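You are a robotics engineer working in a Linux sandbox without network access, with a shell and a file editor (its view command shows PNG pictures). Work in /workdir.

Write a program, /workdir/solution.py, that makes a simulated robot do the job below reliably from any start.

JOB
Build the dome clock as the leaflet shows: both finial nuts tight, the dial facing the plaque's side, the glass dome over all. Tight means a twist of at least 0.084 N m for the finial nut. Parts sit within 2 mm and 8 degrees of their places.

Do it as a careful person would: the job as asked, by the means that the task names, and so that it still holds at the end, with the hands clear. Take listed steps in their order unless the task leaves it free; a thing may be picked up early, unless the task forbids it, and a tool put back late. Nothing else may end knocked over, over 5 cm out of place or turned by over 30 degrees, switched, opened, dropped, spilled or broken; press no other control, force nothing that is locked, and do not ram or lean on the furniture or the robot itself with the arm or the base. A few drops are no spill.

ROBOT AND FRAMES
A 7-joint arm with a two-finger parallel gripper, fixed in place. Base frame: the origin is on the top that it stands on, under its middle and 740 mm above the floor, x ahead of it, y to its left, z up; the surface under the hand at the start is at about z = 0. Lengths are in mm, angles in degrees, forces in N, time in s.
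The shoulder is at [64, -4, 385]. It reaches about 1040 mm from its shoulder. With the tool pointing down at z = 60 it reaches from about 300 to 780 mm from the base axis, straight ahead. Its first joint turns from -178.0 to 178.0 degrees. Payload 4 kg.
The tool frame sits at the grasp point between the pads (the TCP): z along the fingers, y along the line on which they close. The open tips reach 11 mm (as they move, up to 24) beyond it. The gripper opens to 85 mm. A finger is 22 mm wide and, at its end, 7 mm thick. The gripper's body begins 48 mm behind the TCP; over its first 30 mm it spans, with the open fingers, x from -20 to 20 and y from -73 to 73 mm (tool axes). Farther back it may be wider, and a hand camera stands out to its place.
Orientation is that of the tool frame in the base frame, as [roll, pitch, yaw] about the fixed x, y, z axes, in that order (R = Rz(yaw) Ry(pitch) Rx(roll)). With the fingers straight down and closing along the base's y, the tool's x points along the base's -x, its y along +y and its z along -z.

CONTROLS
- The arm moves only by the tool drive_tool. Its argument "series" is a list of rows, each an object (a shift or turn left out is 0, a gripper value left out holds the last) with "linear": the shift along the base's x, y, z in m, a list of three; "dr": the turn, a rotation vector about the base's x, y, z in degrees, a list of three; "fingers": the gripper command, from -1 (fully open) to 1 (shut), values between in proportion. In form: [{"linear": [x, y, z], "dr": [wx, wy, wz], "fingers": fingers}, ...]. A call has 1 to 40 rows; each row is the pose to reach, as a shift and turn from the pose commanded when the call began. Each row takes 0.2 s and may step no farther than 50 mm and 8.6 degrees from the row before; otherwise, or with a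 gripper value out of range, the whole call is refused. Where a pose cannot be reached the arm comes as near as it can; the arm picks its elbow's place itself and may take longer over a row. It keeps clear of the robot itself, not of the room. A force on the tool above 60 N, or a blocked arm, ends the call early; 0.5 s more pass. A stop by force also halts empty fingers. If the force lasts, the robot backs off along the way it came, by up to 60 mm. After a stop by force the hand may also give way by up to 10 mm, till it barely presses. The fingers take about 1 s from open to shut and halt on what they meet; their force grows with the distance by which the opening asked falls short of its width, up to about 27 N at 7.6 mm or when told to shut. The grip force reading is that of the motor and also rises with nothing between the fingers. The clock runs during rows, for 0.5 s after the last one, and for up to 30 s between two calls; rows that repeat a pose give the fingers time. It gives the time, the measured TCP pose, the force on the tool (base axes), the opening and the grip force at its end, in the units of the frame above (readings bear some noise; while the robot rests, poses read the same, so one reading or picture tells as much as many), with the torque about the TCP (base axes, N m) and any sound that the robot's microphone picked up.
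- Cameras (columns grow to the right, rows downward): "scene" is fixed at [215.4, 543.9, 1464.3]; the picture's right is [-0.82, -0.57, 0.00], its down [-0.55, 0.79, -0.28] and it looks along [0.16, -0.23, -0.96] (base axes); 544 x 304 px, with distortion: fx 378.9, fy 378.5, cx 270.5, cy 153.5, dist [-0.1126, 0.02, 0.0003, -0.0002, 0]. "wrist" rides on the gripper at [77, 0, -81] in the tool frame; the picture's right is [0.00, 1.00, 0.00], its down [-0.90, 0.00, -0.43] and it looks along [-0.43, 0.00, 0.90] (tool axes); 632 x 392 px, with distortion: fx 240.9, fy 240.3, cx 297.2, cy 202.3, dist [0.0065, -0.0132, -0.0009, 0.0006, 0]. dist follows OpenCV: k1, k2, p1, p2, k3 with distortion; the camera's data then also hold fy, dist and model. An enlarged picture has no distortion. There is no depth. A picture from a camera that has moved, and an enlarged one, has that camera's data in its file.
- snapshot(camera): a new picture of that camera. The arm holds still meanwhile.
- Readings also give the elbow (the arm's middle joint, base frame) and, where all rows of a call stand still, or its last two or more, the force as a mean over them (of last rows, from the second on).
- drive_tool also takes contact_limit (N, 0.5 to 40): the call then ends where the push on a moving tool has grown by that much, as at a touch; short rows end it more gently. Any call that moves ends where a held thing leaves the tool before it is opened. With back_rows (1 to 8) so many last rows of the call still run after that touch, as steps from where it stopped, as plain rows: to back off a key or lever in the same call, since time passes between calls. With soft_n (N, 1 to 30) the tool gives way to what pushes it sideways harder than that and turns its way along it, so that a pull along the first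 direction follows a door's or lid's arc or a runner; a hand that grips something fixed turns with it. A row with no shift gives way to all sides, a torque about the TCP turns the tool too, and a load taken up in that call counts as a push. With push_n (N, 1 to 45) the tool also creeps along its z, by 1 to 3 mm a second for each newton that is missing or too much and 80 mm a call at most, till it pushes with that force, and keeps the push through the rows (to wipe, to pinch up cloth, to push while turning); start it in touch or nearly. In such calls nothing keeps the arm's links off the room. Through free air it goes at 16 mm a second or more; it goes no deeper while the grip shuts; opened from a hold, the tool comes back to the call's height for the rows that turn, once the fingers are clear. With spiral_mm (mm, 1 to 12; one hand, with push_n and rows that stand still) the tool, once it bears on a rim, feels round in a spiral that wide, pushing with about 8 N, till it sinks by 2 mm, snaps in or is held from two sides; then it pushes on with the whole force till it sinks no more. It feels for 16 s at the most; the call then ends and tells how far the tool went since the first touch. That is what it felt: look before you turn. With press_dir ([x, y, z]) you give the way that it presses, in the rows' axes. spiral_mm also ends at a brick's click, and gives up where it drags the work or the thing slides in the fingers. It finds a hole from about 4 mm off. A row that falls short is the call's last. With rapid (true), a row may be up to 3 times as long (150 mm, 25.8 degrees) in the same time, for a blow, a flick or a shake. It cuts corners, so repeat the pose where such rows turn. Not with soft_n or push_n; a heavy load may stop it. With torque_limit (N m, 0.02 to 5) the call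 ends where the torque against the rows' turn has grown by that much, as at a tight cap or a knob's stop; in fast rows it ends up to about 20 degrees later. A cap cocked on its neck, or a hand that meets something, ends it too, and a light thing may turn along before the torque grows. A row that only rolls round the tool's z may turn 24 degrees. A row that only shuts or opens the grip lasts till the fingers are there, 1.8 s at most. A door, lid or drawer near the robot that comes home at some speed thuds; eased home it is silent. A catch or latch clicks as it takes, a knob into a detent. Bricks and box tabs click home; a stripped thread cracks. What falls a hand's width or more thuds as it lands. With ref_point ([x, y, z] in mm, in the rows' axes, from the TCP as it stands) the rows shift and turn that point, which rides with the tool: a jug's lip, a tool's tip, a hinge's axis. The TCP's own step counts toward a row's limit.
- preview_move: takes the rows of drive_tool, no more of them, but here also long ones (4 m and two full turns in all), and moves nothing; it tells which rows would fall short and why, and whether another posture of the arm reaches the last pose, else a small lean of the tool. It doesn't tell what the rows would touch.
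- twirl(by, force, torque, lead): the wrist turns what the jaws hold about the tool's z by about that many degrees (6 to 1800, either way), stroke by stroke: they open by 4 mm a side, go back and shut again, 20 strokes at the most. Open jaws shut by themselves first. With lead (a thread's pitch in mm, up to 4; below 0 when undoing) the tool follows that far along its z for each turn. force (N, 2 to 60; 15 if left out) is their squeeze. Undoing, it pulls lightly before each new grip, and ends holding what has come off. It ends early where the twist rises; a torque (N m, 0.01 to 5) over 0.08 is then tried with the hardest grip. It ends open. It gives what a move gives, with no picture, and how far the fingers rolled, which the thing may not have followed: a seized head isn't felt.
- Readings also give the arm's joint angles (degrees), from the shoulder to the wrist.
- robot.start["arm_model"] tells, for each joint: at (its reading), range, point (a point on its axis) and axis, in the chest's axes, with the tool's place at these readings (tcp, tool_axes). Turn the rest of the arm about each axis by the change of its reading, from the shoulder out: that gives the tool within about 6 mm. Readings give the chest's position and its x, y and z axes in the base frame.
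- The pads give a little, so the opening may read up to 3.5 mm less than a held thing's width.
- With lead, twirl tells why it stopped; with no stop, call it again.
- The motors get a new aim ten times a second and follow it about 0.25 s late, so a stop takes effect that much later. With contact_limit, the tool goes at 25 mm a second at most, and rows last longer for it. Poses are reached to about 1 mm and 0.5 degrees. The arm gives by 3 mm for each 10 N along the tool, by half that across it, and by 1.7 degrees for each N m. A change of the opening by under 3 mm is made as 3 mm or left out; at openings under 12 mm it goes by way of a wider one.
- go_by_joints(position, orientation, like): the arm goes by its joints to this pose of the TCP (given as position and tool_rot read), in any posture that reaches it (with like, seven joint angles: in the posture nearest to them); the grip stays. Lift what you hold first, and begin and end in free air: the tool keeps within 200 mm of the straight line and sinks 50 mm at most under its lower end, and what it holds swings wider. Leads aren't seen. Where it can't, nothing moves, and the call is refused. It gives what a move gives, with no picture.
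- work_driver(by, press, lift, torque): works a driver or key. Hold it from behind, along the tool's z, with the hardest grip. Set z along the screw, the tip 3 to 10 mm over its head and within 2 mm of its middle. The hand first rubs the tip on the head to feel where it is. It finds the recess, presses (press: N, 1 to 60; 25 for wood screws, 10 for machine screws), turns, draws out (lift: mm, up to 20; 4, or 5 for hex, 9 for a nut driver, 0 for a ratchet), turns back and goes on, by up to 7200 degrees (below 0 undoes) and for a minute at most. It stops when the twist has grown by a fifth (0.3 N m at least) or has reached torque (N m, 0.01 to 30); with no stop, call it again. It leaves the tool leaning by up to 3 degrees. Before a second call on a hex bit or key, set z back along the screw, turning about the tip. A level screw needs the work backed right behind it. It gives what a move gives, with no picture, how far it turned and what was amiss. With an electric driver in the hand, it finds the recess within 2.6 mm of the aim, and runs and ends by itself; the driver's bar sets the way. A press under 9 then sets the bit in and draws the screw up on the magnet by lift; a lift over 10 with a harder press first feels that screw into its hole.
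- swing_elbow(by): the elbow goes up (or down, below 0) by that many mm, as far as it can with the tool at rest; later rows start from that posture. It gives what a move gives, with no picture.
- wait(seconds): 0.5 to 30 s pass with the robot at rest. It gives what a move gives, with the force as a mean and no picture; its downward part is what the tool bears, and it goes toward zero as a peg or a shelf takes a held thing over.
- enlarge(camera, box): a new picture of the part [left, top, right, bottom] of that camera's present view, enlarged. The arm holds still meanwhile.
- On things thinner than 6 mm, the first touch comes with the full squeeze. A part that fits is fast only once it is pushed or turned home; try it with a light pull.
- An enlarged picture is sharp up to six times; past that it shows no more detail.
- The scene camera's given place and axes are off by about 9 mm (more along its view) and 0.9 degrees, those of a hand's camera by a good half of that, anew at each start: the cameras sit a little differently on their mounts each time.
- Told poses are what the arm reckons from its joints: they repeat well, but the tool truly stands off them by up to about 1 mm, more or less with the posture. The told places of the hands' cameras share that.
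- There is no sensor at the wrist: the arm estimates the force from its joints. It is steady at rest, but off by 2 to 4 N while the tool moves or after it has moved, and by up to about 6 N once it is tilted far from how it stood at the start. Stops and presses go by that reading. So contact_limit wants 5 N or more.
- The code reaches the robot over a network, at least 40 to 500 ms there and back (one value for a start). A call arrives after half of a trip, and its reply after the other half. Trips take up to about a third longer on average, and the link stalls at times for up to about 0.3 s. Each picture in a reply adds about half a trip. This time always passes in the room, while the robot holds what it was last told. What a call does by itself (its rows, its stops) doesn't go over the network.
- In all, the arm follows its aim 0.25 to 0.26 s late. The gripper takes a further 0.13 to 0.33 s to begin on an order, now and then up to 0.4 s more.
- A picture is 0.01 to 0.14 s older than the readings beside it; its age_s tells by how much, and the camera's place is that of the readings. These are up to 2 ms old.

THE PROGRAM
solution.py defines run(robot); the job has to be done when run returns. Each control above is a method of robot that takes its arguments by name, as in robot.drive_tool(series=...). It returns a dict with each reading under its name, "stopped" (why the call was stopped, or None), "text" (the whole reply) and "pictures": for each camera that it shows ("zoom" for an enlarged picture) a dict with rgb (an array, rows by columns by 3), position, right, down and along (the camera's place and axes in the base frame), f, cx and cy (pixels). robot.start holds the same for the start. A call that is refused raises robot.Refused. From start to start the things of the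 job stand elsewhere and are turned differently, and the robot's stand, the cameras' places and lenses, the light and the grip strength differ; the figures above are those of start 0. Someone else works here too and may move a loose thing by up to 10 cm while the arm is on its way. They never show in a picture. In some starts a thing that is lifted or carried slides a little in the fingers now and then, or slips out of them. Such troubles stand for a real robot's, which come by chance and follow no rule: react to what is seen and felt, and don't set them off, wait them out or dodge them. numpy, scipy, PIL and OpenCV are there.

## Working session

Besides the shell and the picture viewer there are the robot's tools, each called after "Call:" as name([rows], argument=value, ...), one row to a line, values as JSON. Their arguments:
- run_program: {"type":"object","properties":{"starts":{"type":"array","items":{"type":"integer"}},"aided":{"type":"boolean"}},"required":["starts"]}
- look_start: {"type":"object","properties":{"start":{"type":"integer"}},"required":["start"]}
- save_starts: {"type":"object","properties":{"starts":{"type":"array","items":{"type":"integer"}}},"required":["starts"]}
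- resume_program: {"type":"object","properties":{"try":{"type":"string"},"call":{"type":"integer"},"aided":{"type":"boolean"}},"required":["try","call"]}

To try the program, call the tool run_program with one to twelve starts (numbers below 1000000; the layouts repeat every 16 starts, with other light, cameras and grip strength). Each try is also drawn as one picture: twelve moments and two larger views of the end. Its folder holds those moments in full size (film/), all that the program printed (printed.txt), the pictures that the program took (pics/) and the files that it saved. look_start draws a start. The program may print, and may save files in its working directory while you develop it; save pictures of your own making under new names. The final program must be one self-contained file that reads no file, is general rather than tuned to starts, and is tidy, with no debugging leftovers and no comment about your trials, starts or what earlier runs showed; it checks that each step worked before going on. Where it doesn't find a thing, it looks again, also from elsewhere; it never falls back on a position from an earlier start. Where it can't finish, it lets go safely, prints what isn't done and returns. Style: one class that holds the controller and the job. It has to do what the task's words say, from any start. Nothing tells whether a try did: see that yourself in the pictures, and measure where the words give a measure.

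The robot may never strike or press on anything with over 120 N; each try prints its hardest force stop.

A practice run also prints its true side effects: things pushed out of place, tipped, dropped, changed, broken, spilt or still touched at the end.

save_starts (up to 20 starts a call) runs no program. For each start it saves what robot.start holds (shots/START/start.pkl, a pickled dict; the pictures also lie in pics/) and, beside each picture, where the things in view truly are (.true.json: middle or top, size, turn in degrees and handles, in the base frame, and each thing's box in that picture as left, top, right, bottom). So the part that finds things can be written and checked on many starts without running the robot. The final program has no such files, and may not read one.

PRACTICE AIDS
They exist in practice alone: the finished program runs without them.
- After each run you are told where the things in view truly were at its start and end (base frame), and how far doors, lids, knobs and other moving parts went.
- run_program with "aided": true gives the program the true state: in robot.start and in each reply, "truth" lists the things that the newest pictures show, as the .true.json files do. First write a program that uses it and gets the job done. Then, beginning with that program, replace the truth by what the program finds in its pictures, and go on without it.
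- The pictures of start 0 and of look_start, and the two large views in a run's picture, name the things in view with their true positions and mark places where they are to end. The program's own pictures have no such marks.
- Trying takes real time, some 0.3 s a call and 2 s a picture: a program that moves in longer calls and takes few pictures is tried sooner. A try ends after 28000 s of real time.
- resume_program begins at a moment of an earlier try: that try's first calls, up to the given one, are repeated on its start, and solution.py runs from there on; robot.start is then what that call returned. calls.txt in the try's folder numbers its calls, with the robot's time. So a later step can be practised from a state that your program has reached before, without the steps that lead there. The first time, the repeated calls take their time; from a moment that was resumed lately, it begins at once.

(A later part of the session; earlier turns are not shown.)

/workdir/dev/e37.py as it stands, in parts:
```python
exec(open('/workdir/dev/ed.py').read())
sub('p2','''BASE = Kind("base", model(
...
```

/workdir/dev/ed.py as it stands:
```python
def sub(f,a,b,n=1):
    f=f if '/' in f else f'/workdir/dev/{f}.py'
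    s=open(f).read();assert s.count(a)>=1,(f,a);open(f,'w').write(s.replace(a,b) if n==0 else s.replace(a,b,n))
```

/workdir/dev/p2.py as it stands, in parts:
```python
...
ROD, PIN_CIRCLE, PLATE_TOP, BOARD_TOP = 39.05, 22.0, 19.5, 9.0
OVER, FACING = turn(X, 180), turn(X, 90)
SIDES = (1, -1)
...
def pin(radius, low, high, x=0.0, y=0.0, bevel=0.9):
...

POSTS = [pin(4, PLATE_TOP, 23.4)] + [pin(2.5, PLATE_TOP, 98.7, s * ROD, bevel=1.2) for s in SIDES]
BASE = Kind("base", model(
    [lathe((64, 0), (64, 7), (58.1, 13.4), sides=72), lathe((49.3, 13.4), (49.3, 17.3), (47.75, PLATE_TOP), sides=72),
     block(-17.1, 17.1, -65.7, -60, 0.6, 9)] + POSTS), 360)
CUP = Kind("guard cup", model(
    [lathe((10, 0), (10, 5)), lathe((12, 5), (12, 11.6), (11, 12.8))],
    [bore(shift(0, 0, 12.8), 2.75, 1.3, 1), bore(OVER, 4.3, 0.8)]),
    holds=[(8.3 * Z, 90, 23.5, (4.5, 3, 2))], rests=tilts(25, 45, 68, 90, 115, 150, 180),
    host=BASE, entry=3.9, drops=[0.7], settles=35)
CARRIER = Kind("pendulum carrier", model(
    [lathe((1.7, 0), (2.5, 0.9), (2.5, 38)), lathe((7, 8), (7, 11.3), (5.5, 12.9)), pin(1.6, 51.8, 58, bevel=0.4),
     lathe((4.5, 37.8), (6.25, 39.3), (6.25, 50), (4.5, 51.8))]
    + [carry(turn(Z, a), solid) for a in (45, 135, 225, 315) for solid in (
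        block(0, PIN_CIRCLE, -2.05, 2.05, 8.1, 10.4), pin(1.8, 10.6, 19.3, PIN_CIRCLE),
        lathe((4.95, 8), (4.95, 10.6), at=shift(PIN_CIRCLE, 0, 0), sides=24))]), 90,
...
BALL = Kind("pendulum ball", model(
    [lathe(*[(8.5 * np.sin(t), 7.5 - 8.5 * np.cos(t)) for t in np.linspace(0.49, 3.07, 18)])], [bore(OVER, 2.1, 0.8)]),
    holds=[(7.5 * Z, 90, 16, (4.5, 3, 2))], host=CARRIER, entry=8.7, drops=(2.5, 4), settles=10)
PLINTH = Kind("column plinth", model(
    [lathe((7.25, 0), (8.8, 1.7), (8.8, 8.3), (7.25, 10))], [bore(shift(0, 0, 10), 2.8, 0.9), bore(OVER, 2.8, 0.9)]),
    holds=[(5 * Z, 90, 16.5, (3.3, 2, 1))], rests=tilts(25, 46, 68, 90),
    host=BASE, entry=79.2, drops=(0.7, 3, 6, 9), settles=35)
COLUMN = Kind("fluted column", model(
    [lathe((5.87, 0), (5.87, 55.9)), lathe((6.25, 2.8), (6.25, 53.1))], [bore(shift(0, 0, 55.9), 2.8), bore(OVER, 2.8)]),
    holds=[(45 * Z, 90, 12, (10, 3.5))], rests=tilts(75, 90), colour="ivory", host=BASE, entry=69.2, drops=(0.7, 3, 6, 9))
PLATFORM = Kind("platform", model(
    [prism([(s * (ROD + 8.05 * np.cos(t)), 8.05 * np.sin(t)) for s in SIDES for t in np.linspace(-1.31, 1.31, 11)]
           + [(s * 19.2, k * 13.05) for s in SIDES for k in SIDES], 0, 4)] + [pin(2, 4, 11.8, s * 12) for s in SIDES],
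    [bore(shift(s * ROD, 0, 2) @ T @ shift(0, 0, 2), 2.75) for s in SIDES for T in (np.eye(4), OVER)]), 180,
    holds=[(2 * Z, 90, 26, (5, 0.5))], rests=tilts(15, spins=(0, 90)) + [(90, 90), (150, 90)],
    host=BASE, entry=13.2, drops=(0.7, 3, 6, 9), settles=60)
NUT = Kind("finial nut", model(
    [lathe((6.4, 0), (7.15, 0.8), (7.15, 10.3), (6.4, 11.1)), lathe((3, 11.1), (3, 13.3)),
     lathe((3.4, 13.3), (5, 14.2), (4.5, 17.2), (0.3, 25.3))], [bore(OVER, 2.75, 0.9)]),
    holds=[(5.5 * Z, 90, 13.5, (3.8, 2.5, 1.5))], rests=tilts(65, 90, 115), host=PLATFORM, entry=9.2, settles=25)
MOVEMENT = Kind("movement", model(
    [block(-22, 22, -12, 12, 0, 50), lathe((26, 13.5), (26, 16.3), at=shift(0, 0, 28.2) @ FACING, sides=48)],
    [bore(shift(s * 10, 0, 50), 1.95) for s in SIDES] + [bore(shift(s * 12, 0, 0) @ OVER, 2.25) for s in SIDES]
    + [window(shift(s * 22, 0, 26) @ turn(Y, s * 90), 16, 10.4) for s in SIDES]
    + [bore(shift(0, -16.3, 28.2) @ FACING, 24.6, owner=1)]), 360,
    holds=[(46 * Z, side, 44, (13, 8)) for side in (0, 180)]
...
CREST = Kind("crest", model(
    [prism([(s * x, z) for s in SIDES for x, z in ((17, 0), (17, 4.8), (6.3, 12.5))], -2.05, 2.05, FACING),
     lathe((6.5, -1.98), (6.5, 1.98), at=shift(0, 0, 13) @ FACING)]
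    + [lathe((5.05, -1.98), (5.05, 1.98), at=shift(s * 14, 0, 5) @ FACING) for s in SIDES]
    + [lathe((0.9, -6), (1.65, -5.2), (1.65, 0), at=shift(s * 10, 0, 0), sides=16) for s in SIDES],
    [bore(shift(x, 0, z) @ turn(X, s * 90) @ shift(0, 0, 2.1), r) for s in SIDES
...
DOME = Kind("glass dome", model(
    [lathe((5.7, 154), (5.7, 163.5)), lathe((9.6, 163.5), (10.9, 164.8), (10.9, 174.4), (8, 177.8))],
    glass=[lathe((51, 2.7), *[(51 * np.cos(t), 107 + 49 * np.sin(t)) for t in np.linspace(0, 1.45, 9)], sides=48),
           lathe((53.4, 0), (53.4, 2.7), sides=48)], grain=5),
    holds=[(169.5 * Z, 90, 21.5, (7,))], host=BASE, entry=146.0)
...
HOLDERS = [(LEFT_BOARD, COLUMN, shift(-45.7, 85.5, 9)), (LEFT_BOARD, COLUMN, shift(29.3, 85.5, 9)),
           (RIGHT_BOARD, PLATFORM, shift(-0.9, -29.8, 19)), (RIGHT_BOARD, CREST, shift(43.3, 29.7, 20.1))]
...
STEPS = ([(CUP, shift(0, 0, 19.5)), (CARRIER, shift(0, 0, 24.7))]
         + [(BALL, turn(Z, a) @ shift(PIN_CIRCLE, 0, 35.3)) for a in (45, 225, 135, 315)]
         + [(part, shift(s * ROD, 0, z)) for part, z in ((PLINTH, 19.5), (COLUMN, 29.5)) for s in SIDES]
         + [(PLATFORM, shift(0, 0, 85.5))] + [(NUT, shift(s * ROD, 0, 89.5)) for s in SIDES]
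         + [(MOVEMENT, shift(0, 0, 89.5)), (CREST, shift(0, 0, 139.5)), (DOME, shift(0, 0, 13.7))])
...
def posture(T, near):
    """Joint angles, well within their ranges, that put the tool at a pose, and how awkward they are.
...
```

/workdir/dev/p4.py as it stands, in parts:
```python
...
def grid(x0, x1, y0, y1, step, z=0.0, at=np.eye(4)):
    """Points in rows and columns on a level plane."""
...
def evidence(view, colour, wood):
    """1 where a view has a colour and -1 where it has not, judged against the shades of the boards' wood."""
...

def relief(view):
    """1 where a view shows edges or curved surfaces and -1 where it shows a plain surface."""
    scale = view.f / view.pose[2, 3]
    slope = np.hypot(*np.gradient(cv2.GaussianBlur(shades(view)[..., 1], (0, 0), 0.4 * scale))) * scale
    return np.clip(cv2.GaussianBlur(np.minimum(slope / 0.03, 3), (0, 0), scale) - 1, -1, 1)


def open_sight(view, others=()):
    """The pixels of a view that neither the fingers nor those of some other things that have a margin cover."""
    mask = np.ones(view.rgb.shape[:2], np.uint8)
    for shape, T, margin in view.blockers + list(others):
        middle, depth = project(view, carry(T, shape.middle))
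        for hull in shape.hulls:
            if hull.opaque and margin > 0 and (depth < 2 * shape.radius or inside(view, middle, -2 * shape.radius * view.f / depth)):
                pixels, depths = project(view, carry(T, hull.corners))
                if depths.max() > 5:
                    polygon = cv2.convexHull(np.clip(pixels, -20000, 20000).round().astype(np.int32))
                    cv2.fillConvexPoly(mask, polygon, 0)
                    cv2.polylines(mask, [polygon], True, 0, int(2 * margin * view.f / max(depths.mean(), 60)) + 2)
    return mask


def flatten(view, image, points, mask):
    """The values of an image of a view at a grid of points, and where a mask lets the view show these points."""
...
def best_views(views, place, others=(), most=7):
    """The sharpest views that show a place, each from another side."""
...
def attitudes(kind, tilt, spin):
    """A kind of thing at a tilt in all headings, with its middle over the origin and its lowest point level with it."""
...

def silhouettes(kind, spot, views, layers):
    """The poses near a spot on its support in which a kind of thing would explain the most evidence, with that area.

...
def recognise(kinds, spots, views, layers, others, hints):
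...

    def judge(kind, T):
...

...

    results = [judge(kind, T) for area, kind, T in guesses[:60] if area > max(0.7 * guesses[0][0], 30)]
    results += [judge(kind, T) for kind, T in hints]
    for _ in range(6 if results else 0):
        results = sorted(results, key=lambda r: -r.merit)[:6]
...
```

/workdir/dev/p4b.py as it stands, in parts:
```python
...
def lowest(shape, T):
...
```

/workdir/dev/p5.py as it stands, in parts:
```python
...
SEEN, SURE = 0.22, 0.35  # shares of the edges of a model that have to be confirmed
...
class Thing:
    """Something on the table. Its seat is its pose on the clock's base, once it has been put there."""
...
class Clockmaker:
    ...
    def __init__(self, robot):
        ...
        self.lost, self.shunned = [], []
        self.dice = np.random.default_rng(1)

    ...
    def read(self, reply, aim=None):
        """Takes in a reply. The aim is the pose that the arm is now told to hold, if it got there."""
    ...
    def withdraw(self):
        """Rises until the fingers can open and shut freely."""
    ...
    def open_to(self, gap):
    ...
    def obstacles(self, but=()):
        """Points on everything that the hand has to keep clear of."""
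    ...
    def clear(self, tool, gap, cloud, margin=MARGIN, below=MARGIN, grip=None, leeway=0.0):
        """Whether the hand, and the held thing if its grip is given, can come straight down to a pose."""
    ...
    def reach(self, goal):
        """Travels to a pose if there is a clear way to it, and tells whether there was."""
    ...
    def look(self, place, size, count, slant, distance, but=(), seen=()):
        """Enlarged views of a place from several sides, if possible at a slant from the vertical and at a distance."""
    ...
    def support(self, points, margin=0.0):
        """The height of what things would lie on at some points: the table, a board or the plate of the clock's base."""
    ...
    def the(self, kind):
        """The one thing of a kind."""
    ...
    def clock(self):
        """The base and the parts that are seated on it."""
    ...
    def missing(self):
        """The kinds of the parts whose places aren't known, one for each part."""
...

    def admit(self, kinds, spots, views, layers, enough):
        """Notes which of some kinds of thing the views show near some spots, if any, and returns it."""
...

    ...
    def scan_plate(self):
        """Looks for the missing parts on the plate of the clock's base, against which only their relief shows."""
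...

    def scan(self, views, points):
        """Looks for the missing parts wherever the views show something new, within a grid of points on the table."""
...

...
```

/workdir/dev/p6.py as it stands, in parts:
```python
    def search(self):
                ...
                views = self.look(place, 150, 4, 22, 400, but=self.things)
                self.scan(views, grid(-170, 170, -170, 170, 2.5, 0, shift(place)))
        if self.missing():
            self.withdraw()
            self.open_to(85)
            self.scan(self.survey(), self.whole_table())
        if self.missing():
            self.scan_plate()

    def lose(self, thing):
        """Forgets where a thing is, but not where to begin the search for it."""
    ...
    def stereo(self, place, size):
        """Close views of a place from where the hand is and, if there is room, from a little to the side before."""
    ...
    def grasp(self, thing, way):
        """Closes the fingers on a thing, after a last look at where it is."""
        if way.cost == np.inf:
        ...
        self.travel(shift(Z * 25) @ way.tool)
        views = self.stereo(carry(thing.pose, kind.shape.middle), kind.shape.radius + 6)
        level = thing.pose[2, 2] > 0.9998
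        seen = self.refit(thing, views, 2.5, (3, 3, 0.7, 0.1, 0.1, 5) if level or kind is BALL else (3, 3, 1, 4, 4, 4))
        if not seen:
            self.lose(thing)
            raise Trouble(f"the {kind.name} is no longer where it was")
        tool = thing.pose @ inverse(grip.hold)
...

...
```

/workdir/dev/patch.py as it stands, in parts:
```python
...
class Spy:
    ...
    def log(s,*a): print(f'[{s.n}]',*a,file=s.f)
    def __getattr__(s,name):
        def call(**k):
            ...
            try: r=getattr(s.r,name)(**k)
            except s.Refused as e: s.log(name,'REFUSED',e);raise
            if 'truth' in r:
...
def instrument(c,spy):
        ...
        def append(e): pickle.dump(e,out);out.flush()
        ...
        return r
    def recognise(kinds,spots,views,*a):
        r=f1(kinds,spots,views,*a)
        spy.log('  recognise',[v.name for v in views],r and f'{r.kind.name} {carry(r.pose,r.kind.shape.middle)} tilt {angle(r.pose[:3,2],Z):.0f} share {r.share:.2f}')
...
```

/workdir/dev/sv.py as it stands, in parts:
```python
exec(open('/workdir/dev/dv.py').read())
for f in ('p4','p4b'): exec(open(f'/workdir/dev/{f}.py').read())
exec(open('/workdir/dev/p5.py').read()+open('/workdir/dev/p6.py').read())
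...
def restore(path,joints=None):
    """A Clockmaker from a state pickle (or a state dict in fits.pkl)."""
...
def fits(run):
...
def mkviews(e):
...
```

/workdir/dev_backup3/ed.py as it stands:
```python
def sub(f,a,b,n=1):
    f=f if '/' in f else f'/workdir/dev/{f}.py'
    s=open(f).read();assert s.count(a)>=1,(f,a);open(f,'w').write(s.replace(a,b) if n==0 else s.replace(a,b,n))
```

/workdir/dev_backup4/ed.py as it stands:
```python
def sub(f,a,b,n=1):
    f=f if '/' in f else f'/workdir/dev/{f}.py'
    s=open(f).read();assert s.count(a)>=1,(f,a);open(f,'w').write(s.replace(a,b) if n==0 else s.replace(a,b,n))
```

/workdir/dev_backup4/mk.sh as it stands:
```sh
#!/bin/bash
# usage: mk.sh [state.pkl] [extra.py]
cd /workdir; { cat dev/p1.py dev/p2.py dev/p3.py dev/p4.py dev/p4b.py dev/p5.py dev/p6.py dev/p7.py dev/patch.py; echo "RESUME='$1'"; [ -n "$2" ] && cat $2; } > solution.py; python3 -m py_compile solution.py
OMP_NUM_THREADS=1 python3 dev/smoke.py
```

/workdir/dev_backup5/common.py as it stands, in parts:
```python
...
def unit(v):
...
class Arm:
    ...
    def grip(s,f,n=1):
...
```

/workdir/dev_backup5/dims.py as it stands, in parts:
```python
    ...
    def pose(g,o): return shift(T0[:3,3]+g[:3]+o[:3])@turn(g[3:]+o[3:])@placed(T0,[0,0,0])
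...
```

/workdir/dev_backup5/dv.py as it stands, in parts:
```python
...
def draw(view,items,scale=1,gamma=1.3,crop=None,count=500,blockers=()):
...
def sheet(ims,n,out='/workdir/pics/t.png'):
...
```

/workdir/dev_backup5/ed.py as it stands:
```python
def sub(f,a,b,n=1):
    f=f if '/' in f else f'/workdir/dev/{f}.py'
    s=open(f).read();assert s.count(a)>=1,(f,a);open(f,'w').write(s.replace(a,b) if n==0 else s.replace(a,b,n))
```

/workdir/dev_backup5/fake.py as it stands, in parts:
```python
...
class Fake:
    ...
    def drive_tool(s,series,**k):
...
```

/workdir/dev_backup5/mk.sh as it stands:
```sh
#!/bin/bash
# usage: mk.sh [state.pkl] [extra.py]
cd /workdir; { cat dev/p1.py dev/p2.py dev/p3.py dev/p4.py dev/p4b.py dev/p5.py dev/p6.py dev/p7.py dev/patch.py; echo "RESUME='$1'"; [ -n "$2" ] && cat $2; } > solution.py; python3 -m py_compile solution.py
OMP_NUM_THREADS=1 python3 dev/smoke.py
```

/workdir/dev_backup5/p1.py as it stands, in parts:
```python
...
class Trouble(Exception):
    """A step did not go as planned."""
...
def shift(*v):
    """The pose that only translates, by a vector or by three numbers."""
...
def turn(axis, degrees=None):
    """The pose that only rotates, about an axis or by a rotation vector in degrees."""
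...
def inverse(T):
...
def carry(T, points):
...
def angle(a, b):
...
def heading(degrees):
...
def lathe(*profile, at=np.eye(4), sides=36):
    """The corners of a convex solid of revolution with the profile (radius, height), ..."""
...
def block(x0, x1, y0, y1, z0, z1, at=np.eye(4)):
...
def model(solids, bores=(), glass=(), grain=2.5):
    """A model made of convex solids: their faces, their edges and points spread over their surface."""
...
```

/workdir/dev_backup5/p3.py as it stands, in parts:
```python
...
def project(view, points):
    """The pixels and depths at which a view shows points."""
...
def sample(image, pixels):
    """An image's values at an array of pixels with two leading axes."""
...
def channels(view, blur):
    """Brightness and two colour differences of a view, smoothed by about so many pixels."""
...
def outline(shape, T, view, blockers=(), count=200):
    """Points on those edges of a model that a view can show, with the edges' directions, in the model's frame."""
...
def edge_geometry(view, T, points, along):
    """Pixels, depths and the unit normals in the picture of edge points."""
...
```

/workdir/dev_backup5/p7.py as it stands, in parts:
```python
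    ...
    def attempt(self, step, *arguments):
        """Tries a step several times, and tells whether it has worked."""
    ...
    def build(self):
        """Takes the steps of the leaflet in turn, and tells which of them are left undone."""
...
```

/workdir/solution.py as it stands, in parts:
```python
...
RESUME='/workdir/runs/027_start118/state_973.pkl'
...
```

```bash
cd /workdir; ls runs | tail -3; dev/lg 029_start118 973 3000 '==|DROP|recognise|TROUBLE|refit finial|SEATED' 170 | grep -v 'recover\|assemble' | head -120
```

```text
028_start141
028_start142
029_start118
[973] == search cpu 1
[989] == survey cpu 2
[1058] recognise [1047 1053 1058] None
[1071] recognise [1063 1066 1071] None
[1085] recognise [1075 1081 1085] None
[1098] recognise [1089 1093 1098] None
[1109] recognise [1102 1105 1109] None
[1122] recognise [1113 1117 1122] None
[1135] recognise [1125 1130 1135] None
[1147] recognise [1140 1144 1147] None
[1162] recognise [1152 1156 1162] None
[1174] recognise [1166 1169 1174] None
[1190] recognise [1179 1186 1190] None
[1203] recognise [1194 1198 1203] None
[1216] recognise [1207 1211 1216] None
[1227] recognise [1220 1224 1227] None
[1239] recognise [1231 1235 1239] None
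[1250] recognise [1242 1246 1250] None
[1260] recognise [1254 1257 1260] None
[1260] == scan_plate cpu 22
[1281] recognise [1264 1267 1270 1275 1278 1281] fluted column [584.03 88.98 35.15] tilt 52 share 0.15
[1281] == pick fluted column [774.01 238.54 9.04] tilt 0 c23 pitch-5 hold[-3.92 0. 59.33] gap21 lean5/-0 cpu 39
[1303] DROPTEST drop fluted column [ 15.18 -33.07 49. ]
[1306] == scan_plate cpu 41
[1327] recognise [1309 1312 1315 1318 1324 1327] fluted column [533 113 47.93] tilt 0 share 0.62
[1327] DROPTEST truth [(array([ 15 -32. 47]) 0) (array([-32 30. 47]) 0)] found []
[1327] == search cpu 49
[1353] recognise [1345 1349 1353] None
[1353] == survey cpu 51
[1416] recognise [1408 1412 1416] None
[1428] recognise [1420 1424 1428] None
[1444] recognise [1433 1439 1444] None
[1456] recognise [1447 1451 1456] None
[1468] recognise [1460 1464 1468] None
[1479] recognise [1472 1475 1479] None
[1491] recognise [1482 1486 1491] None
[1504] recognise [1496 1500 1504] None
[1519] recognise [1508 1515 1519] None
[1533] recognise [1523 1529 1533] None
[1547] recognise [1538 1542 1547] None
[1559] recognise [1551 1554 1559] None
[1571] recognise [1563 1567 1571] None
[1582] recognise [1574 1578 1582] None
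[1594] recognise [1586 1590 1594] None
[1605] recognise [1597 1601 1605] None
[1615] recognise [1609 1612 1615] None
[1627] recognise [1620 1624 1627] None
[1627] == scan_plate cpu 70
[1650] recognise [1631 1634 1637 1640 1643 1650] fluted column [611.21 104.51 48.08] tilt 180 share 0.61
[1650] == pick fluted column [533.29 113 19.98] tilt 0 c16 pitch0 hold[-0. 0. 59] gap21 lean0/-0 cpu 77
[1664] == insert fluted column cpu 77
[1681] SEATED fluted column True [ 0.03 -0.39 -0.42] [-0.33 -0.99 -0. ]
[1681] == pick fluted column [611.22 104.54 20.13] tilt 0 c16 pitch0 hold[-0. 0. 59] gap21 lean0/-0 cpu 79
[1695] == insert fluted column cpu 79
[1710] SEATED fluted column True [-0.08 -0.06 -1.04] [-0.07 -1.26 -0. ]
[1710] == square_carrier cpu 80
[1718] == pick platform [324.64 52.66 19.02] tilt 0 c18 pitch0 hold[-0. 0. 21.03] gap35 lean-0/0 cpu 81
[1733] == insert platform cpu 81
[1747] SEATED platform True [-0.11 -0.07 -1.29] [ 0.79 0.19 -0.35]
[1747] == pick finial nut [434.32 120.55 6.68] tilt 89 c102 pitch-85 hold[-12.48 0. 21.17] gap22 lean-4/0 cpu 83
[1757] fit refit finial nut [1754 1757] d [-0 -0.14 0.16] w [ 1.04 -0 -0. ] share 0.57 len 75
[1762] == set_down cpu 83
[1763] !! TROUBLE in set_down the finial nut slipped out of the fingers
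[1763] == search cpu 84
[1789] recognise [1781 1785 1789] finial nut [385.38 160 7.01] tilt 90 share 0.54
[1789] == pick finial nut [397 165. 6.91] tilt 90 c112 pitch-80 hold[-12.42 0. 22.95] gap22 lean-10/0 cpu 88
[1799] fit refit finial nut [1796 1799] d [-0.26 0.58 0.15] w [-0.64 -0.71 -0. ] share 0.56 len 72
[1804] == set_down cpu 88
[1829] recognise [1819 1823 1829] finial nut [339 356.89 12.85] tilt 0 share 0.56
[1829] == pick finial nut [339 356 0] tilt 0 c8 pitch0 hold[-0. 0. 26.19] gap22 lean0/0 cpu 91
[1838] fit refit finial nut [1835 1838] d [ 0.62 0 -0.05] w [-0.01 -0. -0. ] share 0.62 len 75
[1848] DROPTEST drop finial nut [-22.85 -30.69 47.15]
[1851] == scan_plate cpu 92
[1873] recognise [1854 1857 1860 1863 1866 1873] finial nut [561.35 139 32.67] tilt 0 share 0.57
[1873] DROPTEST truth [] found [(array([-23 -30. 32]) 0)]
[1873] == search cpu 97
[1873] == pick finial nut [561.35 139 20.02] tilt 0 c75 pitch0 hold[ 7. 0. 26.19] gap22 lean0/-0 cpu 125
[1883] fit refit finial nut [1880 1883] d [0. 0. 0.] w [0. 0. 0.] share 0.00 len 0
[1883] !! TROUBLE in pick the finial nut is no longer where it was
[1884] == search cpu 125
[1900] == survey cpu 126
[1956] == scan_plate cpu 129
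[1974] recognise [1959 1962 1965 1968 1971 1974] finial nut [561.43 139.13 32.77] tilt 0 share 0.57
[1974] == pick finial nut [561.43 139.13 20.12] tilt 0 c74 pitch0 hold[ 7. 0. 26.19] gap22 lean0/-0 cpu 166
[1983] fit refit finial nut [1980 1983] d [0. 0. 0.] w [0. 0. 0.] share 0.00 len 0
[1983] !! TROUBLE in pick the finial nut is no longer where it was
[1984] == search cpu 166
[2000] == survey cpu 167
[2056] == scan_plate cpu 170
[2074] recognise [2059 2062 2065 2068 2071 2074] finial nut [561.24 139 32.64] tilt 0 share 0.56
[2074] == pick finial nut [561.24 139 19.99] tilt 0 c75 pitch0 hold[ 7. 0. 26.19] gap22 lean0/-0 cpu 205
[2083] fit refit finial nut [2080 2083] d [0. 0. 0.] w [0. 0. 0.] share 0.00 len 0
[2083] !! TROUBLE in pick the finial nut is no longer where it was
[2084] == search cpu 205
[2100] == survey cpu 206
[2156] == scan_plate cpu 209
[2174] recognise [2159 2162 2165 2168 2171 2174] finial nut [561.55 139.21 32.56] tilt 0 share 0.54
[2174] == pick finial nut [561.55 139.21 19.91] tilt 0 c75 pitch0 hold[ 7. 0. 26.19] gap22 lean0/-0 cpu 246
[2184] fit refit finial nut [2181 2184] d [0. 0. 0.] w [0. 0. 0.] share 0.00 len 0
[2184] !! TROUBLE in pick the finial nut is no longer where it was
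[2185] == search cpu 246
[2201] == survey cpu 247
[2257] == scan_plate cpu 250
[2275] recognise [2260 2263 2266 2269 2272 2275] finial nut [561.44 139 32.55] tilt 0 share 0.56
[2275] == pick finial nut [561.46 139.23 19 ] tilt 0 c75 pitch0 hold[ 7. 0. 26.19] gap22 lean-0/-0 cpu 282
[2284] fit refit finial nut [2281 2284] d [0. 0. 0.] w [0. 0. 0.] share 0.00 len 0
[2284] !! TROUBLE in pick the finial nut is no longer where it was
[2285] == search cpu 282
[2301] == survey cpu 283
[2357] == scan_plate cpu 286
[2375] recognise [2360 2363 2366 2369 2372 2375] finial nut [561.37 139.15 32 ] tilt 0 share 0.55
[2375] == pick finial nut [561.37 139.15 20.05] tilt 0 c75 pitch0 hold[ 7. 0. 26.19] gap22 lean0/-0 cpu 321
[2384] fit refit finial nut [2381 2384] d [0. 0. 0.] w [0. 0. 0.] share 0.00 len 0
[2384] !! TROUBLE in pick the finial nut is no longer where it was
[2385] == search cpu 322
[2401] == survey cpu 323
[2457] == scan_plate cpu 325
[2475] recognise [2460 2463 2466 2469 2472 2475] finial nut [561.29 139.34 33.59] tilt 1 share 0.49
[2475] == pick finial nut [561.13 139.24 20.94] tilt 1 c75 pitch0 hold[ 7. 0. 26.19] gap22 lean-0/1 cpu 371
[2485] fit refit finial nut [2482 2485] d [0. 0. 0.] w [0. 0. 0.] share 0.00 len 0
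```

```bash
cd /workdir && cat > dev/t55.py <<'E'
exec(open('/workdir/dev/sv.py').read())
run,n=sys.argv[1],int(sys.argv[2])
e=[e for e in fits(run) if e['who']=='recognise' and e['n']==n][0]
c=restore(e['state']);views=mkviews(e);base=c.the(BASE)
others = c.others(base) + [(model(POSTS), base.pose, 1.0)]
plate = [(model([lathe((46, PLATE_TOP - 0.1), (46, PLATE_TOP))]), base.pose, 0.01)]
layers = [(relief(view), open_sight(view, others) * (1 - open_sight(view, plate))) for view in views]
ims=[]
for v,(im,m) in zip(views,layers):
    ims+=[draw(v,[(KN[e['kind']].shape,e['pose'])] if e['kind'] else [],1,count=100),cv2.cvtColor(((im*m+1)*127).astype('u1'),cv2.COLOR_GRAY2BGR)]
sheet([cv2.resize(i,(400,248)) for i in ims],4)
E
python3 dev/t55.py 029_start118 1281
```

```text
(no output)
```

View /workdir/pics/t.png

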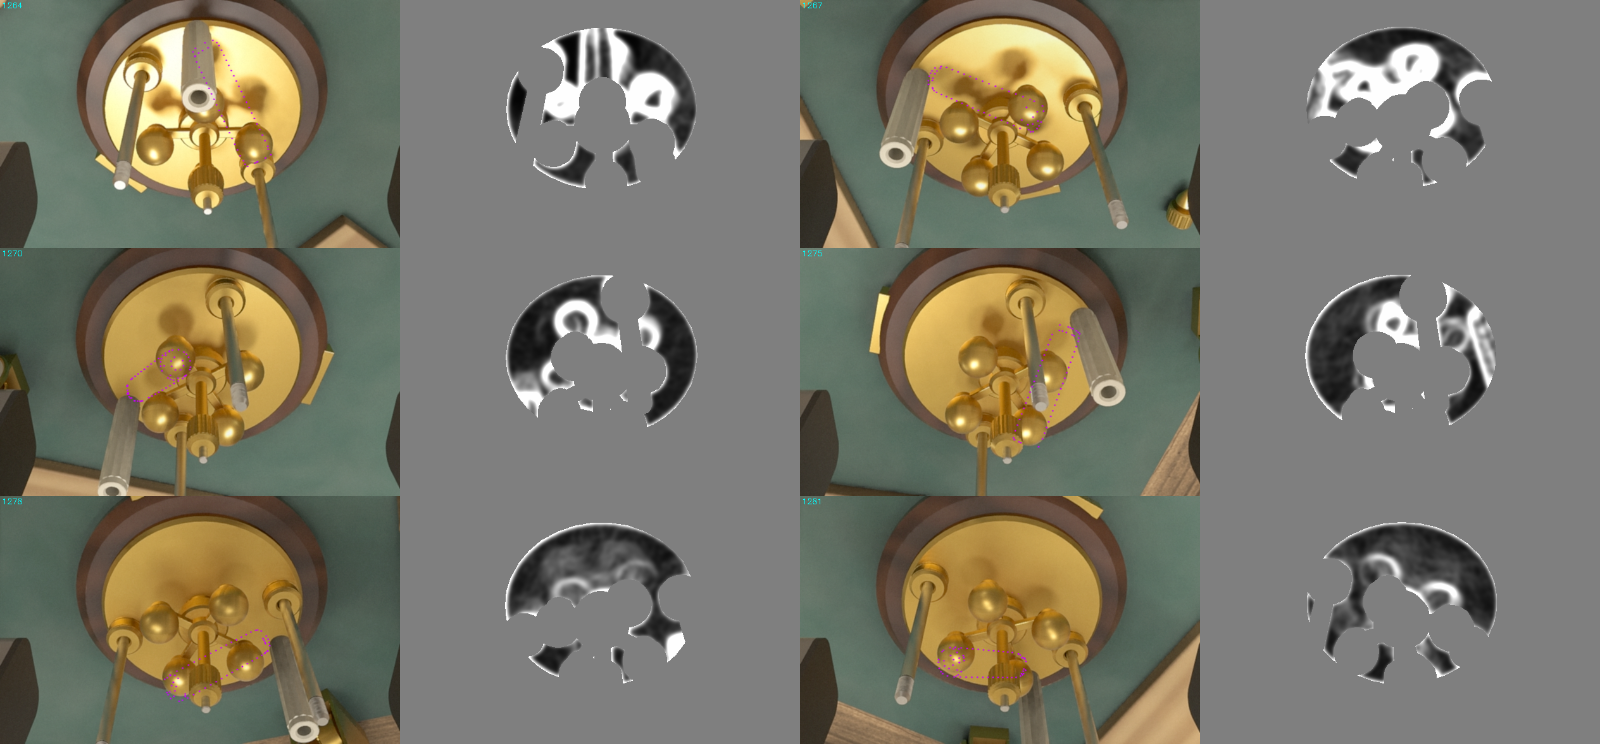

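```bash
cd /workdir && cat > dev/e38.py <<'E'
exec(open('/workdir/dev/ed.py').read())
def between(f,a,b):
    s=open(f'/workdir/dev/{f}.py').read();i=s.index(a);return s[i:s.index(b,i)]
sub('p2','''POSTS = [pin(4, PLATE_TOP, 23.4)] + [pin(2.5, PLATE_TOP, 98.7, s * ROD, bevel=1.2) for s in SIDES]
''','')
sub('p2','''     block(-17.1, 17.1, -65.7, -60, 0.6, 9)] + POSTS), 360)''','''     pin(4, PLATE_TOP, 23.4), block(-17.1, 17.1, -65.7, -60, 0.6, 9)]
    + [pin(2.5, PLATE_TOP, 98.7, s * ROD, bevel=1.2) for s in SIDES]), 360)''')
sub('p4',between('p4','def relief(view)','def open_sight'),'')
sub('p4',between('p4','def silhouettes(','    dice = np.random'),'''def guess(kind, spot, match):
    """The best guesses, as scores, kinds and poses, at how a kind of thing rests near a spot on its support.

    match shifts a pose to where it fits best, and returns the score and the pose there.
    """
    guesses = []
    for rest in kind.rests:
        scores, poses = zip(*(match(shift(spot) @ T) for T in attitudes(kind, *rest)))
        peaks = np.nonzero((scores >= np.roll(scores, 1)) & (scores >= np.roll(scores, -1)))[0]
        guesses += [(scores[i], kind, poses[i]) for i in sorted(peaks, key=lambda i: -scores[i])[:2]]
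    return guesses


def by_colour(kind, spot, views, others, wood):
    """Guesses at a kind of thing near a spot, scored by the area of its colour that they explain."""
    size, step, height = 96, kind.shape.radius / 22, spot[2] + 7
    points = grid(*np.array([-size, size - 1] * 2) * step / 2, step, 7, shift(spot))
    maps = scipy.fft.rfft2([np.multiply(*flatten(view, evidence(view, kind.colour, wood), points, open_sight(view, others)))
                            for view in views])
    moves = np.stack(np.meshgrid(*[np.fft.fftfreq(size, 1 / size) * step] * 2), axis=-1)
    too_far = np.linalg.norm(moves, axis=-1) > 6 + 0.55 * kind.shape.radius

    def match(T):
        stencils = np.zeros((len(views), size, size), np.float32)
        hulls = [(carry(T, hull.corners), kind.paint.get(i, 1)) for i, hull in enumerate(kind.shape.hulls)]
        for stencil, view in zip(stencils, views):
            eye = view.pose[:3, 3]
            for corners, paint in sorted(hulls, key=lambda hull: -np.linalg.norm(hull[0].mean(axis=0) - eye)):
                flat = eye + (corners - eye) * ((height - eye[2]) / (corners[:, 2:] - eye[2]))
                polygon = cv2.convexHull(((flat - points[0, 0])[:, :2] * 8 / step).astype(np.int32))
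                cv2.fillConvexPoly(stencil, polygon, paint, shift=3)
        areas = scipy.fft.irfft2(np.sum(maps * scipy.fft.rfft2(stencils).conj(), axis=0)) * step ** 2 / len(views)
        best = np.unravel_index(np.where(too_far, -np.inf, areas).argmax(), areas.shape)
        return areas[best], shift(*moves[best], 0) @ T

    return [found for found in guess(kind, spot, match) if found[0] > 30]


def edge_field(view, mask):
    """How strongly and which way edges run near each pixel of a view, as a vector at twice the angle of their normal."""
    scale = view.f / view.pose[2, 3]
    image = channels(view, 0.25 * scale)
    slope = (np.gradient(image, axis=1) + 1j * np.gradient(image, axis=0)) * scale / (image[..., :1] + 25)
    field = mask * np.sum(slope ** 2, axis=-1) / (np.sum(np.abs(slope) ** 2, axis=-1) + 0.15 ** 2)
    return cv2.GaussianBlur(np.dstack([field.real, field.imag]).astype(np.float32), (0, 0), 0.7 * scale)


def by_edges(kind, spot, views, others):
    """Guesses at a kind of thing near a spot, scored by the length of the edges that they explain."""
    fields = [edge_field(view, open_sight(view, others)) for view in views]
    moves = grid(-33, 34, -33, 34, 1.5).reshape(-1, 1, 3)

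    def match(T):
        lengths = np.zeros(len(moves))
        for view, field in zip(views, fields):
            points, along, spacing = outline(kind.shape, T, view, (), 50)
            if len(points):
                normals = edge_geometry(view, T, points, along)[2] @ [1, 1j]
                edges = sample(field, project(view, carry(T, points) + moves)[0]) @ [1, 1j]
                lengths += spacing * np.real(edges @ normals.conj() ** 2)
        return lengths.max(), shift(moves[lengths.argmax()]) @ T

    return guess(kind, spot, match)


def recognise(guesses, hints, views, others):
    """The kind, the pose and the share of edges seen of the thing that fits best, out of some guesses and hints."""
    guesses = sorted(guesses, key=lambda guess: -guess[0])[:60]
''')
sub('p4','''    results = [judge(kind, T) for area, kind, T in guesses[:60] if area > max(0.7 * guesses[0][0], 30)]
    results += [judge(kind, T) for kind, T in hints]
''','''    results = [judge(kind, T) for score, kind, T in guesses if score > 0.7 * guesses[0][0]] + [judge(*hint) for hint in hints]
''')
sub('p5',between('p5','    def admit(','    def scan('),'''    def admit(self, found, enough):
        """Notes a thing that has been recognised, if enough of its edges were seen, and returns it."""
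        if found and found.share > max(enough, 0.31 * (found.kind is COLUMN)):
            if found.kind in (BALL, PLINTH, COLUMN) and found.pose[2, 2] < 0:
                found.pose = found.pose @ shift(2 * found.kind.shape.middle) @ OVER
            self.things.append(Thing(found.kind, found.pose))
            return self.things[-1]

    def identify(self, spot, kinds):
        """Looks closely at a spot and notes which of some kinds of thing is there."""
        size, others = 8 + 1.3 * max(kind.shape.radius for kind in kinds), self.others()
        views = self.look(spot + (0.4 * size + self.support(spot)) * Z, size, 3, 40, 215)
        if len(views) > 1:
            guesses = [found for kind, height in product(kinds, {float(self.support(spot, 12 * s)) for s in SIDES})
                       for found in by_colour(kind, spot + Z * height, views, others, self.wood)]
            holders = [(kind, self.the(board).pose @ at) for board, kind, at in HOLDERS if kind in kinds]
            hints = [(kind, T) for kind, T in holders if np.linalg.norm(T[:3, 3] - spot) < 40]
            return self.admit(recognise(guesses, hints, views, others), SEEN)

    def scan_clock(self):
        """Looks for a missing part on the flat tops of the clock, against which it shows only by its edges."""
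        base = self.the(BASE)
        tops = [(thing.pose, hull.high) for thing in self.clock() if thing.kind in (BASE, PLATFORM, MOVEMENT)
                for hull in thing.kind.shape.hulls if min(hull.high[:2]) > 10]
        spots = [carry(T, corner * [x / 2, y / 2, 1]) for T, corner in tops for x, y in product(SIDES, SIDES)]
        middle = np.mean(spots, axis=0) + 10 * Z
        views = self.look(middle, 50 + middle[2] / 2, 6, 35, 200 + middle[2], but=self.clock())
        if len(views) > 2:
            guesses = [found for kind in dict.fromkeys(self.missing()) if kind is not DOME for spot in spots
                       for found in by_edges(kind, spot, views, self.others(base))]
            self.admit(recognise(guesses, [], views, self.others()), SURE)

''')
sub('p6','''            self.scan_plate()''','''            self.scan_clock()''')
sub('p6','''                self.scan(views, grid(-170, 170, -170, 170, 2.5, 0, shift(place)))
''','''                self.scan(views, grid(-170, 170, -170, 170, 2.5, 0, shift(place)))
                if self.missing() and np.linalg.norm(place - self.the(BASE).pose[:3, 3]) < 130:
                    self.scan_clock()
''')
sub('patch','''    def recognise(kinds,spots,views,*a):
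        r=f1(kinds,spots,views,*a)''','''    def recognise(guesses,hints,views,*a):
        r=f1(guesses,hints,views,*a);L=sys._getframe(1).f_locals;kinds=L.get('kinds') or list(dict.fromkeys(c.missing()))
        spots=L.get('spots') or [L['spot']+Z*h for h in {float(c.support(L['spot'],12*s)) for s in SIDES}]''')
sub('patch','scan_plate','scan_clock');sub('x_plate','scan_plate','scan_clock')
E
python3 dev/e38.py; cat > dev/t56.py <<'E'
exec(open('/workdir/dev/sv.py').read())
run=sys.argv[1];NS=[int(a) for a in sys.argv[2:]];r0=recognise
def recognise(g,h,v,o):
    global R
    R=r0(g,h,v,o)
    for s,k,T in sorted(g,key=lambda x:-x[0])[:4]: print(f'      {s:.0f}',carry(T,k.shape.middle),f'{angle(T[:3,2],Z):.0f}',end='')
    print();return R
for e in fits(run):
    if e['who']!='recognise' or len(e['views'])<4 or (NS and e['n'] not in NS): continue
    c=restore(e['state']);V=mkviews(e);c.look=lambda *a,**k:V;t0=time.time()
    c.missing=lambda:[KN[k] for k in e['kinds']]
    c.scan_clock()
    print(e['n'],e['kinds'],R and f"{carry(R.pose,R.kind.shape.middle)} tilt {angle(R.pose[:3,2],Z):.0f} share {R.share:.2f}",f'{time.time()-t0:.0f}s',
      [(t['centre'],t['tilt']) for t in e['truth'] if t['name'].split()[-1]==e['kinds'][0].split()[-1]])
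E
python3 dev/t56.py 029_start118 1281 1327 1650 1873 2475
```

```text
      241 [611.96 104.92  48.01] 0      145 [611.86 105.03  41.91] 0      122 [555.56 155.79  20.19] 90      120 [580.6   47.23  20.29] 90
1281 ['fluted column'] [611.27 104.39  47.76] tilt 0 share 0.65 15s [([774.0, 237.0, 37.0], 0), ([611.0, 104.0, 48.0], 0)]
      269 [533.18 113.9   47.98] 0      264 [533.2  113.11  48.03] 0      242 [611.96 104.92  48.01] 0      135 [598.6   57.73  20.29] 90
1327 ['fluted column'] [533.33 113.81  47.81] tilt 0 share 0.62 15s [([533.0, 113.0, 48.0], 0), ([611.0, 104.0, 48.0], 0)]
      249 [610.46 104.92  48.01] 0      134 [598.6   57.73  20.29] 90      124 [598.6   57.73  20.29] 90      120 [610.36 105.03  41.91] 0
1650 ['fluted column'] [611.18 104.56  47.85] tilt 0 share 0.63 15s [([533.0, 113.0, 48.0], 0), ([611.0, 104.0, 48.0], 0)]
      137 [561.7  139.48  32.73] 0      92 [531.85 134.04  21.16] 90      92 [563.2  136.48  26.09] 115      90 [601.51  91.54  27.22] 90
1873 ['finial nut'] [561.37 139.21  32.69] tilt 0 share 0.55 20s [([475.0, 295.0, 7.0], 90)]
      140 [561.7  139.48  32.73] 0      95 [566.2  134.98  27.25] 90      94 [571.69  65.33  21.13] 90      89 [563.2  136.48  26.09] 115
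2475 ['finial nut'] [561.43 139.26  32.71] tilt 0 share 0.53 22s [([475.0, 295.0, 7.0], 90)]
```

```bash
cd /workdir && cat > dev/e39.py <<'E'
exec(open('/workdir/dev/ed.py').read())
sub('p6','''        views = self.stereo(carry(thing.pose, kind.shape.middle), kind.shape.radius + 6)
''','''        middle = carry(thing.pose, kind.shape.middle)
        views = self.stereo(middle, kind.shape.radius + 6)
''')
sub('p6','''        if not seen:
            self.lose(thing)
            raise Trouble(f"the {kind.name} is no longer where it was")''','''        if not seen and best_views(views, middle, self.others(thing)):
            self.lose(thing)
            raise Trouble(f"the {kind.name} is no longer where it was")''')
sub('p6','"""Closes the fingers on a thing, after a last look at where it is."""','"""Closes the fingers on a thing, after a last look at where it is, unless something hides it by then."""')
E
python3 dev/e39.py; dev/lg 028_start132 650 686 . 175; grep -c REFUSED runs/02[789]*/log.txt
```

```text
[650] . drive 3 [641 145 120] [-179 10 -59] F [-1 0 -0] g 85 q [10 58 1 67 -12 59 -62]
[651] recognise [643 647 651] crest [608.98 198.52 23.44] tilt 90 share 0.54
[651] == pick crest [615.28 196.07 23 ] tilt 90 c49 pitch25 hold[ 2.11 0. 23.97] gap47 lean65/0 cpu 216
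[652] . drive 1 [640 145 120] [-179 10 -60] F [-0 0 -0] g 47 q [10 58 1 67 -12 59 -62]
[653] . drive 4 [640 145 144] [-179 10 -60] F [0 -0 -1] g 47 q [10 56 1 66 -12 62 -63]
[654] . go_by 0 [672 329 70] [-149 -11 -44] F [0 0 -0] g 47 q [29 60 0 88 -35 0 -35]
[655] . go_by 0 [593 204 131] [-179 -64 -21] F [-0 -0 -0] g 47 q [49 63 1 111 -73 -62 6]
[656] . drive 6 [593 204 56] [-179 -64 -21] F [-0 -0 -0] g 47 q [49 74 2 105 -70 -63 0]
[657] . drive 3 [594 204 71] [-179 -64 -21] F [-0 0 -3] g 47 q [49 72 2 106 -71 -63 1]
[658] . drive 4 [578 162 71] [-179 -64 -21] F [1 0 -0] g 47 q [48 72 3 114 -65 -64 -7]
[660] . drive 4 [594 204 71] [-179 -64 -21] F [0 1 -0] g 47 q [49 72 2 106 -71 -63 1]
[661] . drive 3 [594 203 56] [-179 -64 -21] F [0 -1 -0] g 47 q [49 74 2 105 -70 -63 0]
[662] fit refit crest [659 662] d [-0.81 -0.49 0.26] w [-0.11 -0.92 0.11] share 0.54 len 95
[663] . drive 5 L7} [593 204 46] [-179 -65 -21] F [0 -0 0] g 47 q [50 76 2 104 -70 -64 0]
[664] . drive 8 L7} [593 204 31] [-179 -65 -21] F [0 -2 -1] g 47 q [50 78 2 103 -70 -64 -1]
[665] . drive 1 [593 204 31] [-179 -65 -21] F [1 -1 -1] g 38 q [50 78 2 103 -70 -64 -1]
[666] . drive 8 [593 203 53] [-179 -65 -21] F [0 -0 -2] g 38 q [50 75 2 105 -71 -64 0]
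[667] fit settle crest [667] d [0.28 0.17 0.21] w [-0 -0.16 0.22] share 0.52 len 157
[667] DROPTEST fetched crest [([608 199 45] 90)]
[667] == set_down cpu 217
[668] . drive 5 [593 204 103] [-179 -65 -21] F [0 -0 -1] g 38 q [50 68 2 109 -72 -62 3]
[669] . go_by 0 [577 158 60] [164 -37 -8] F [0 0 -0] g 38 q [36 59 -1 107 -87 -38 42]
[670] go_by_joints REFUSED it found no way there; nothing moved
[670] SETBACK
[671] go_by_joints REFUSED it found no way there; nothing moved
[671] SETBACK
[671] DETOUR 3 19 16
[672] . go_by 0 [652 292 200] [149 -33 62] F [-1 -0 -1] g 38 q [32 43 0 106 -41 -17 66]
[673] . go_by 0 [632 279 318] [137 3 119] F [-0 -1 -1] g 38 q [25 28 -1 105 0 4 96]
[674] . go_by 0 [642 267 200] [154 -28 67] F [-0 -0 1] g 38 q [27 40 1 104 -36 -3 71]
[675] go_by_joints REFUSED it found no way there; nothing moved
[675] SETBACK
[675] DETOUR 3 1 16
[676] . go_by 0 [678 230 314] [148 -7 98] F [-0 2 -0] g 38 q [20 32 0 89 0 26 76]
[677] . go_by 0 [665 290 203] [167 -34 55] F [0 -1 0] g 38 q [22 43 -2 97 -46 7 73]
[678] go_by_joints REFUSED it found no way there; nothing moved
[678] SETBACK
[678] DETOUR 3 13 16
[679] . drive 6 [665 290 278] [167 -34 55] F [-0 -0 -0] g 38 q [30 36 12 94 -41 20 63]
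[680] . go_by 0 [732 260 325] [139 -13 95] F [0 -0 0] g 38 q [21 36 0 87 -1 15 71]
[681] . go_by 0 [692 283 200] [164 -35 52] F [0 -0 -1] g 38 q [23 45 -1 95 -43 2 66]
[682] go_by_joints REFUSED it found no way there; nothing moved
[682] SETBACK
[682] DETOUR 3 1 16
[683] . go_by 0 [755 320 280] [133 18 131] F [0 0 -1] g 38 q [24 44 -1 86 -2 0 117]
[684] . go_by 0 [701 278 170] [147 -24 76] F [-0 0 -0] g 38 q [25 49 0 95 -45 -5 91]
[685] go_by_joints REFUSED it found no way there; nothing moved
[685] SETBACK
[685] !! TROUBLE in set_down there is no clear way for the arm
[685] DROPTEST mishap there is no clear way for the arm
[685] == recover cpu 221
[685] == set_down cpu 221
[686] . go_by 0 [610 192 62] [-179 -23 100] F [0 0 0] g 38 q [6 62 -2 77 -31 47 116]
runs/027_start112/log.txt:0
runs/027_start115/log.txt:0
runs/027_start118/log.txt:0
runs/027_start119/log.txt:4
runs/027_start120/log.txt:0
runs/027_start122/log.txt:0
runs/027_start125/log.txt:0
runs/027_start127/log.txt:0
runs/028_start130/log.txt:0
runs/028_start132/log.txt:6
runs/028_start135/log.txt:12
runs/028_start137/log.txt:0
runs/028_start141/log.txt:8
runs/028_start142/log.txt:0
runs/029_start118/log.txt:0
```

```bash
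cd /workdir && cat > dev/x_drop2.py <<'E'
def main(c):
    spy=c.robot;rng=np.random.default_rng(int(abs(c.tool[0,3]*977+c.lens['f']*1000)))
    early=[CUP,CARRIER,BALL,PLINTH,COLUMN,NUT]
    todo=[early[i] for i in rng.permutation(6)[:3]]+[k for k,p in((PLATFORM,.7),(MOVEMENT,.6),(CREST,.9),(DOME,.6)) if rng.random()<p]
    spy.log('DROPTEST plan',[k.name for k in todo]);ins=c.insert
    def insert(seat):
        kind=c.held.kind;thing=c.held
        if kind not in todo: return ins(seat)
        todo.remove(kind);base=c.the(BASE).pose;cloud=c.obstacles();opts=[];v=0*X
        if kind in early:
            for _ in range(600):
                q=carry(base,rng.uniform(20,42)*heading(rng.uniform(0,360))+Z*(19.5+rng.uniform(8,70)))
                T=turn(Z,rng.uniform(0,360))@c.aim;P=T@c.grip.hold
                T=shift(q-carry(P,kind.shape.middle)*[1,1,0]-Z*lowest(kind.shape,P))@T
                if posture(T,c.joints)[0] is not None and c.clear(T,c.gap+14,cloud,6,6,grip=c.grip): opts.append(T);break
            v=heading(rng.uniform(0,360))*3
        else:
            p=thing.pose[:3,3];top=seat[2,3]+kind.entry+20
            for _ in range(60):
                s=rng.uniform(.1,.6 if kind is DOME else 1);q=p+(base[:3,3]-p)*s+np.r_[rng.normal(0,20,2),0];q[2]=25+s*(top-25)*rng.uniform(.6,1.1)*(.5 if kind is DOME else 1)
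                T=shift(q-p)@c.aim;v=unit((base[:3,3]-q)*[1,1,0])*30
                if posture(T,c.joints)[0] is not None and c.clear(T,60,cloud,grip=c.grip) and c.clear(shift(v)@T,60,cloud,grip=c.grip): opts.append(T);break
        if not opts or not c.reach(opts[0]): spy.log('DROPTEST no room',kind.name);return ins(seat)
        spy.log('DROPTEST drop',kind.name,carry(inverse(base),thing.pose[:3,3]));g=float(np.clip(1-(c.gap+14)/42.5,-1,1));c.held=c.grip=None
        rows=[{'linear':(v*k/3000).tolist(),'fingers':g} for k in(1,2,3)]
        c.read(spy.drive_tool(series=rows),shift(v)@c.aim);c.lose(thing);c.withdraw();c.open_to(85);c.search()
        spy.log('DROPTEST truth',kind.name,[(carry(inverse(base),t['centre']).round(),t['tilt']) for t in spy.truth if kind.name.split()[-1]==t['name'].split()[-1] and np.linalg.norm((t['centre']-thing.pose[:3,3])[:2])<150],
                'found',[(carry(inverse(base)@t.pose,kind.shape.middle).round(),round(angle(t.pose[:3,2],Z))) for t in c.things[-1:] if t.kind is kind and kind not in c.missing()])
        raise Trouble('test drop of the '+kind.name)
    c.insert=insert;s0=c.search;count=[0]
    def search():
        s0();count[0]=count[0]+1 if c.missing() else 0
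        if count[0]>3: spy.log('DROPTEST give up',[k.name for k in c.missing()]);print('gave up',[k.name for k in c.missing()]);raise SystemExit
    c.search=search
    if not RESUME: return c.build()
    steps=STEPS[len(c.clock())-1:]
    if c.held or c.lost: c.attempt(c.recover)
    while steps and c.attempt(c.assemble,*steps[0]): steps.pop(0)
    c.attempt(c.retire);print('left',len(steps))
E
python3 - <<'E'
exec(open('/workdir/dev/ed.py').read())
sub('patch',"s.log(name,'REFUSED',e);raise","s.log(name,'REFUSED',e,np.round(k.get('like',0)),np.round(k.get('position',0)),'from',s.c.joints.round());raise")
E
cat dev/smoke.py | head -30; bash dev/mk.sh "" dev/x_drop2.py
```

```text
import ast,builtins,pickle,runpy,sys,types
src=open('/workdir/solution.py').read();G=runpy.run_path('/workdir/solution.py');tree=ast.parse(src)
r=types.SimpleNamespace(start=pickle.load(open('/workdir/shots/0/start.pkl','rb')));c=G['Clockmaker'](r)
import symtable
def walk(t):
    for s in t.get_symbols():
        if t.get_name()!="top" and s.is_global() and s.is_referenced() and s.get_name() not in G and not hasattr(builtins,s.get_name()): print('undefined',s.get_name(),'in',t.get_name())
    for ch in t.get_children(): walk(ch)
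walk(symtable.symtable(src,'s','exec'))
cls=[n for n in tree.body if isinstance(n,ast.ClassDef) and n.name=='Clockmaker'][0]
at=[n for n in ast.walk(cls) if isinstance(n,ast.Attribute) and isinstance(n.value,ast.Name) and n.value.id=='self']
st={n.attr for n in at if isinstance(n.ctx,ast.Store)}
for a in {n.attr for n in at}-st:
    if not hasattr(c,a): print('no attribute',a)
```

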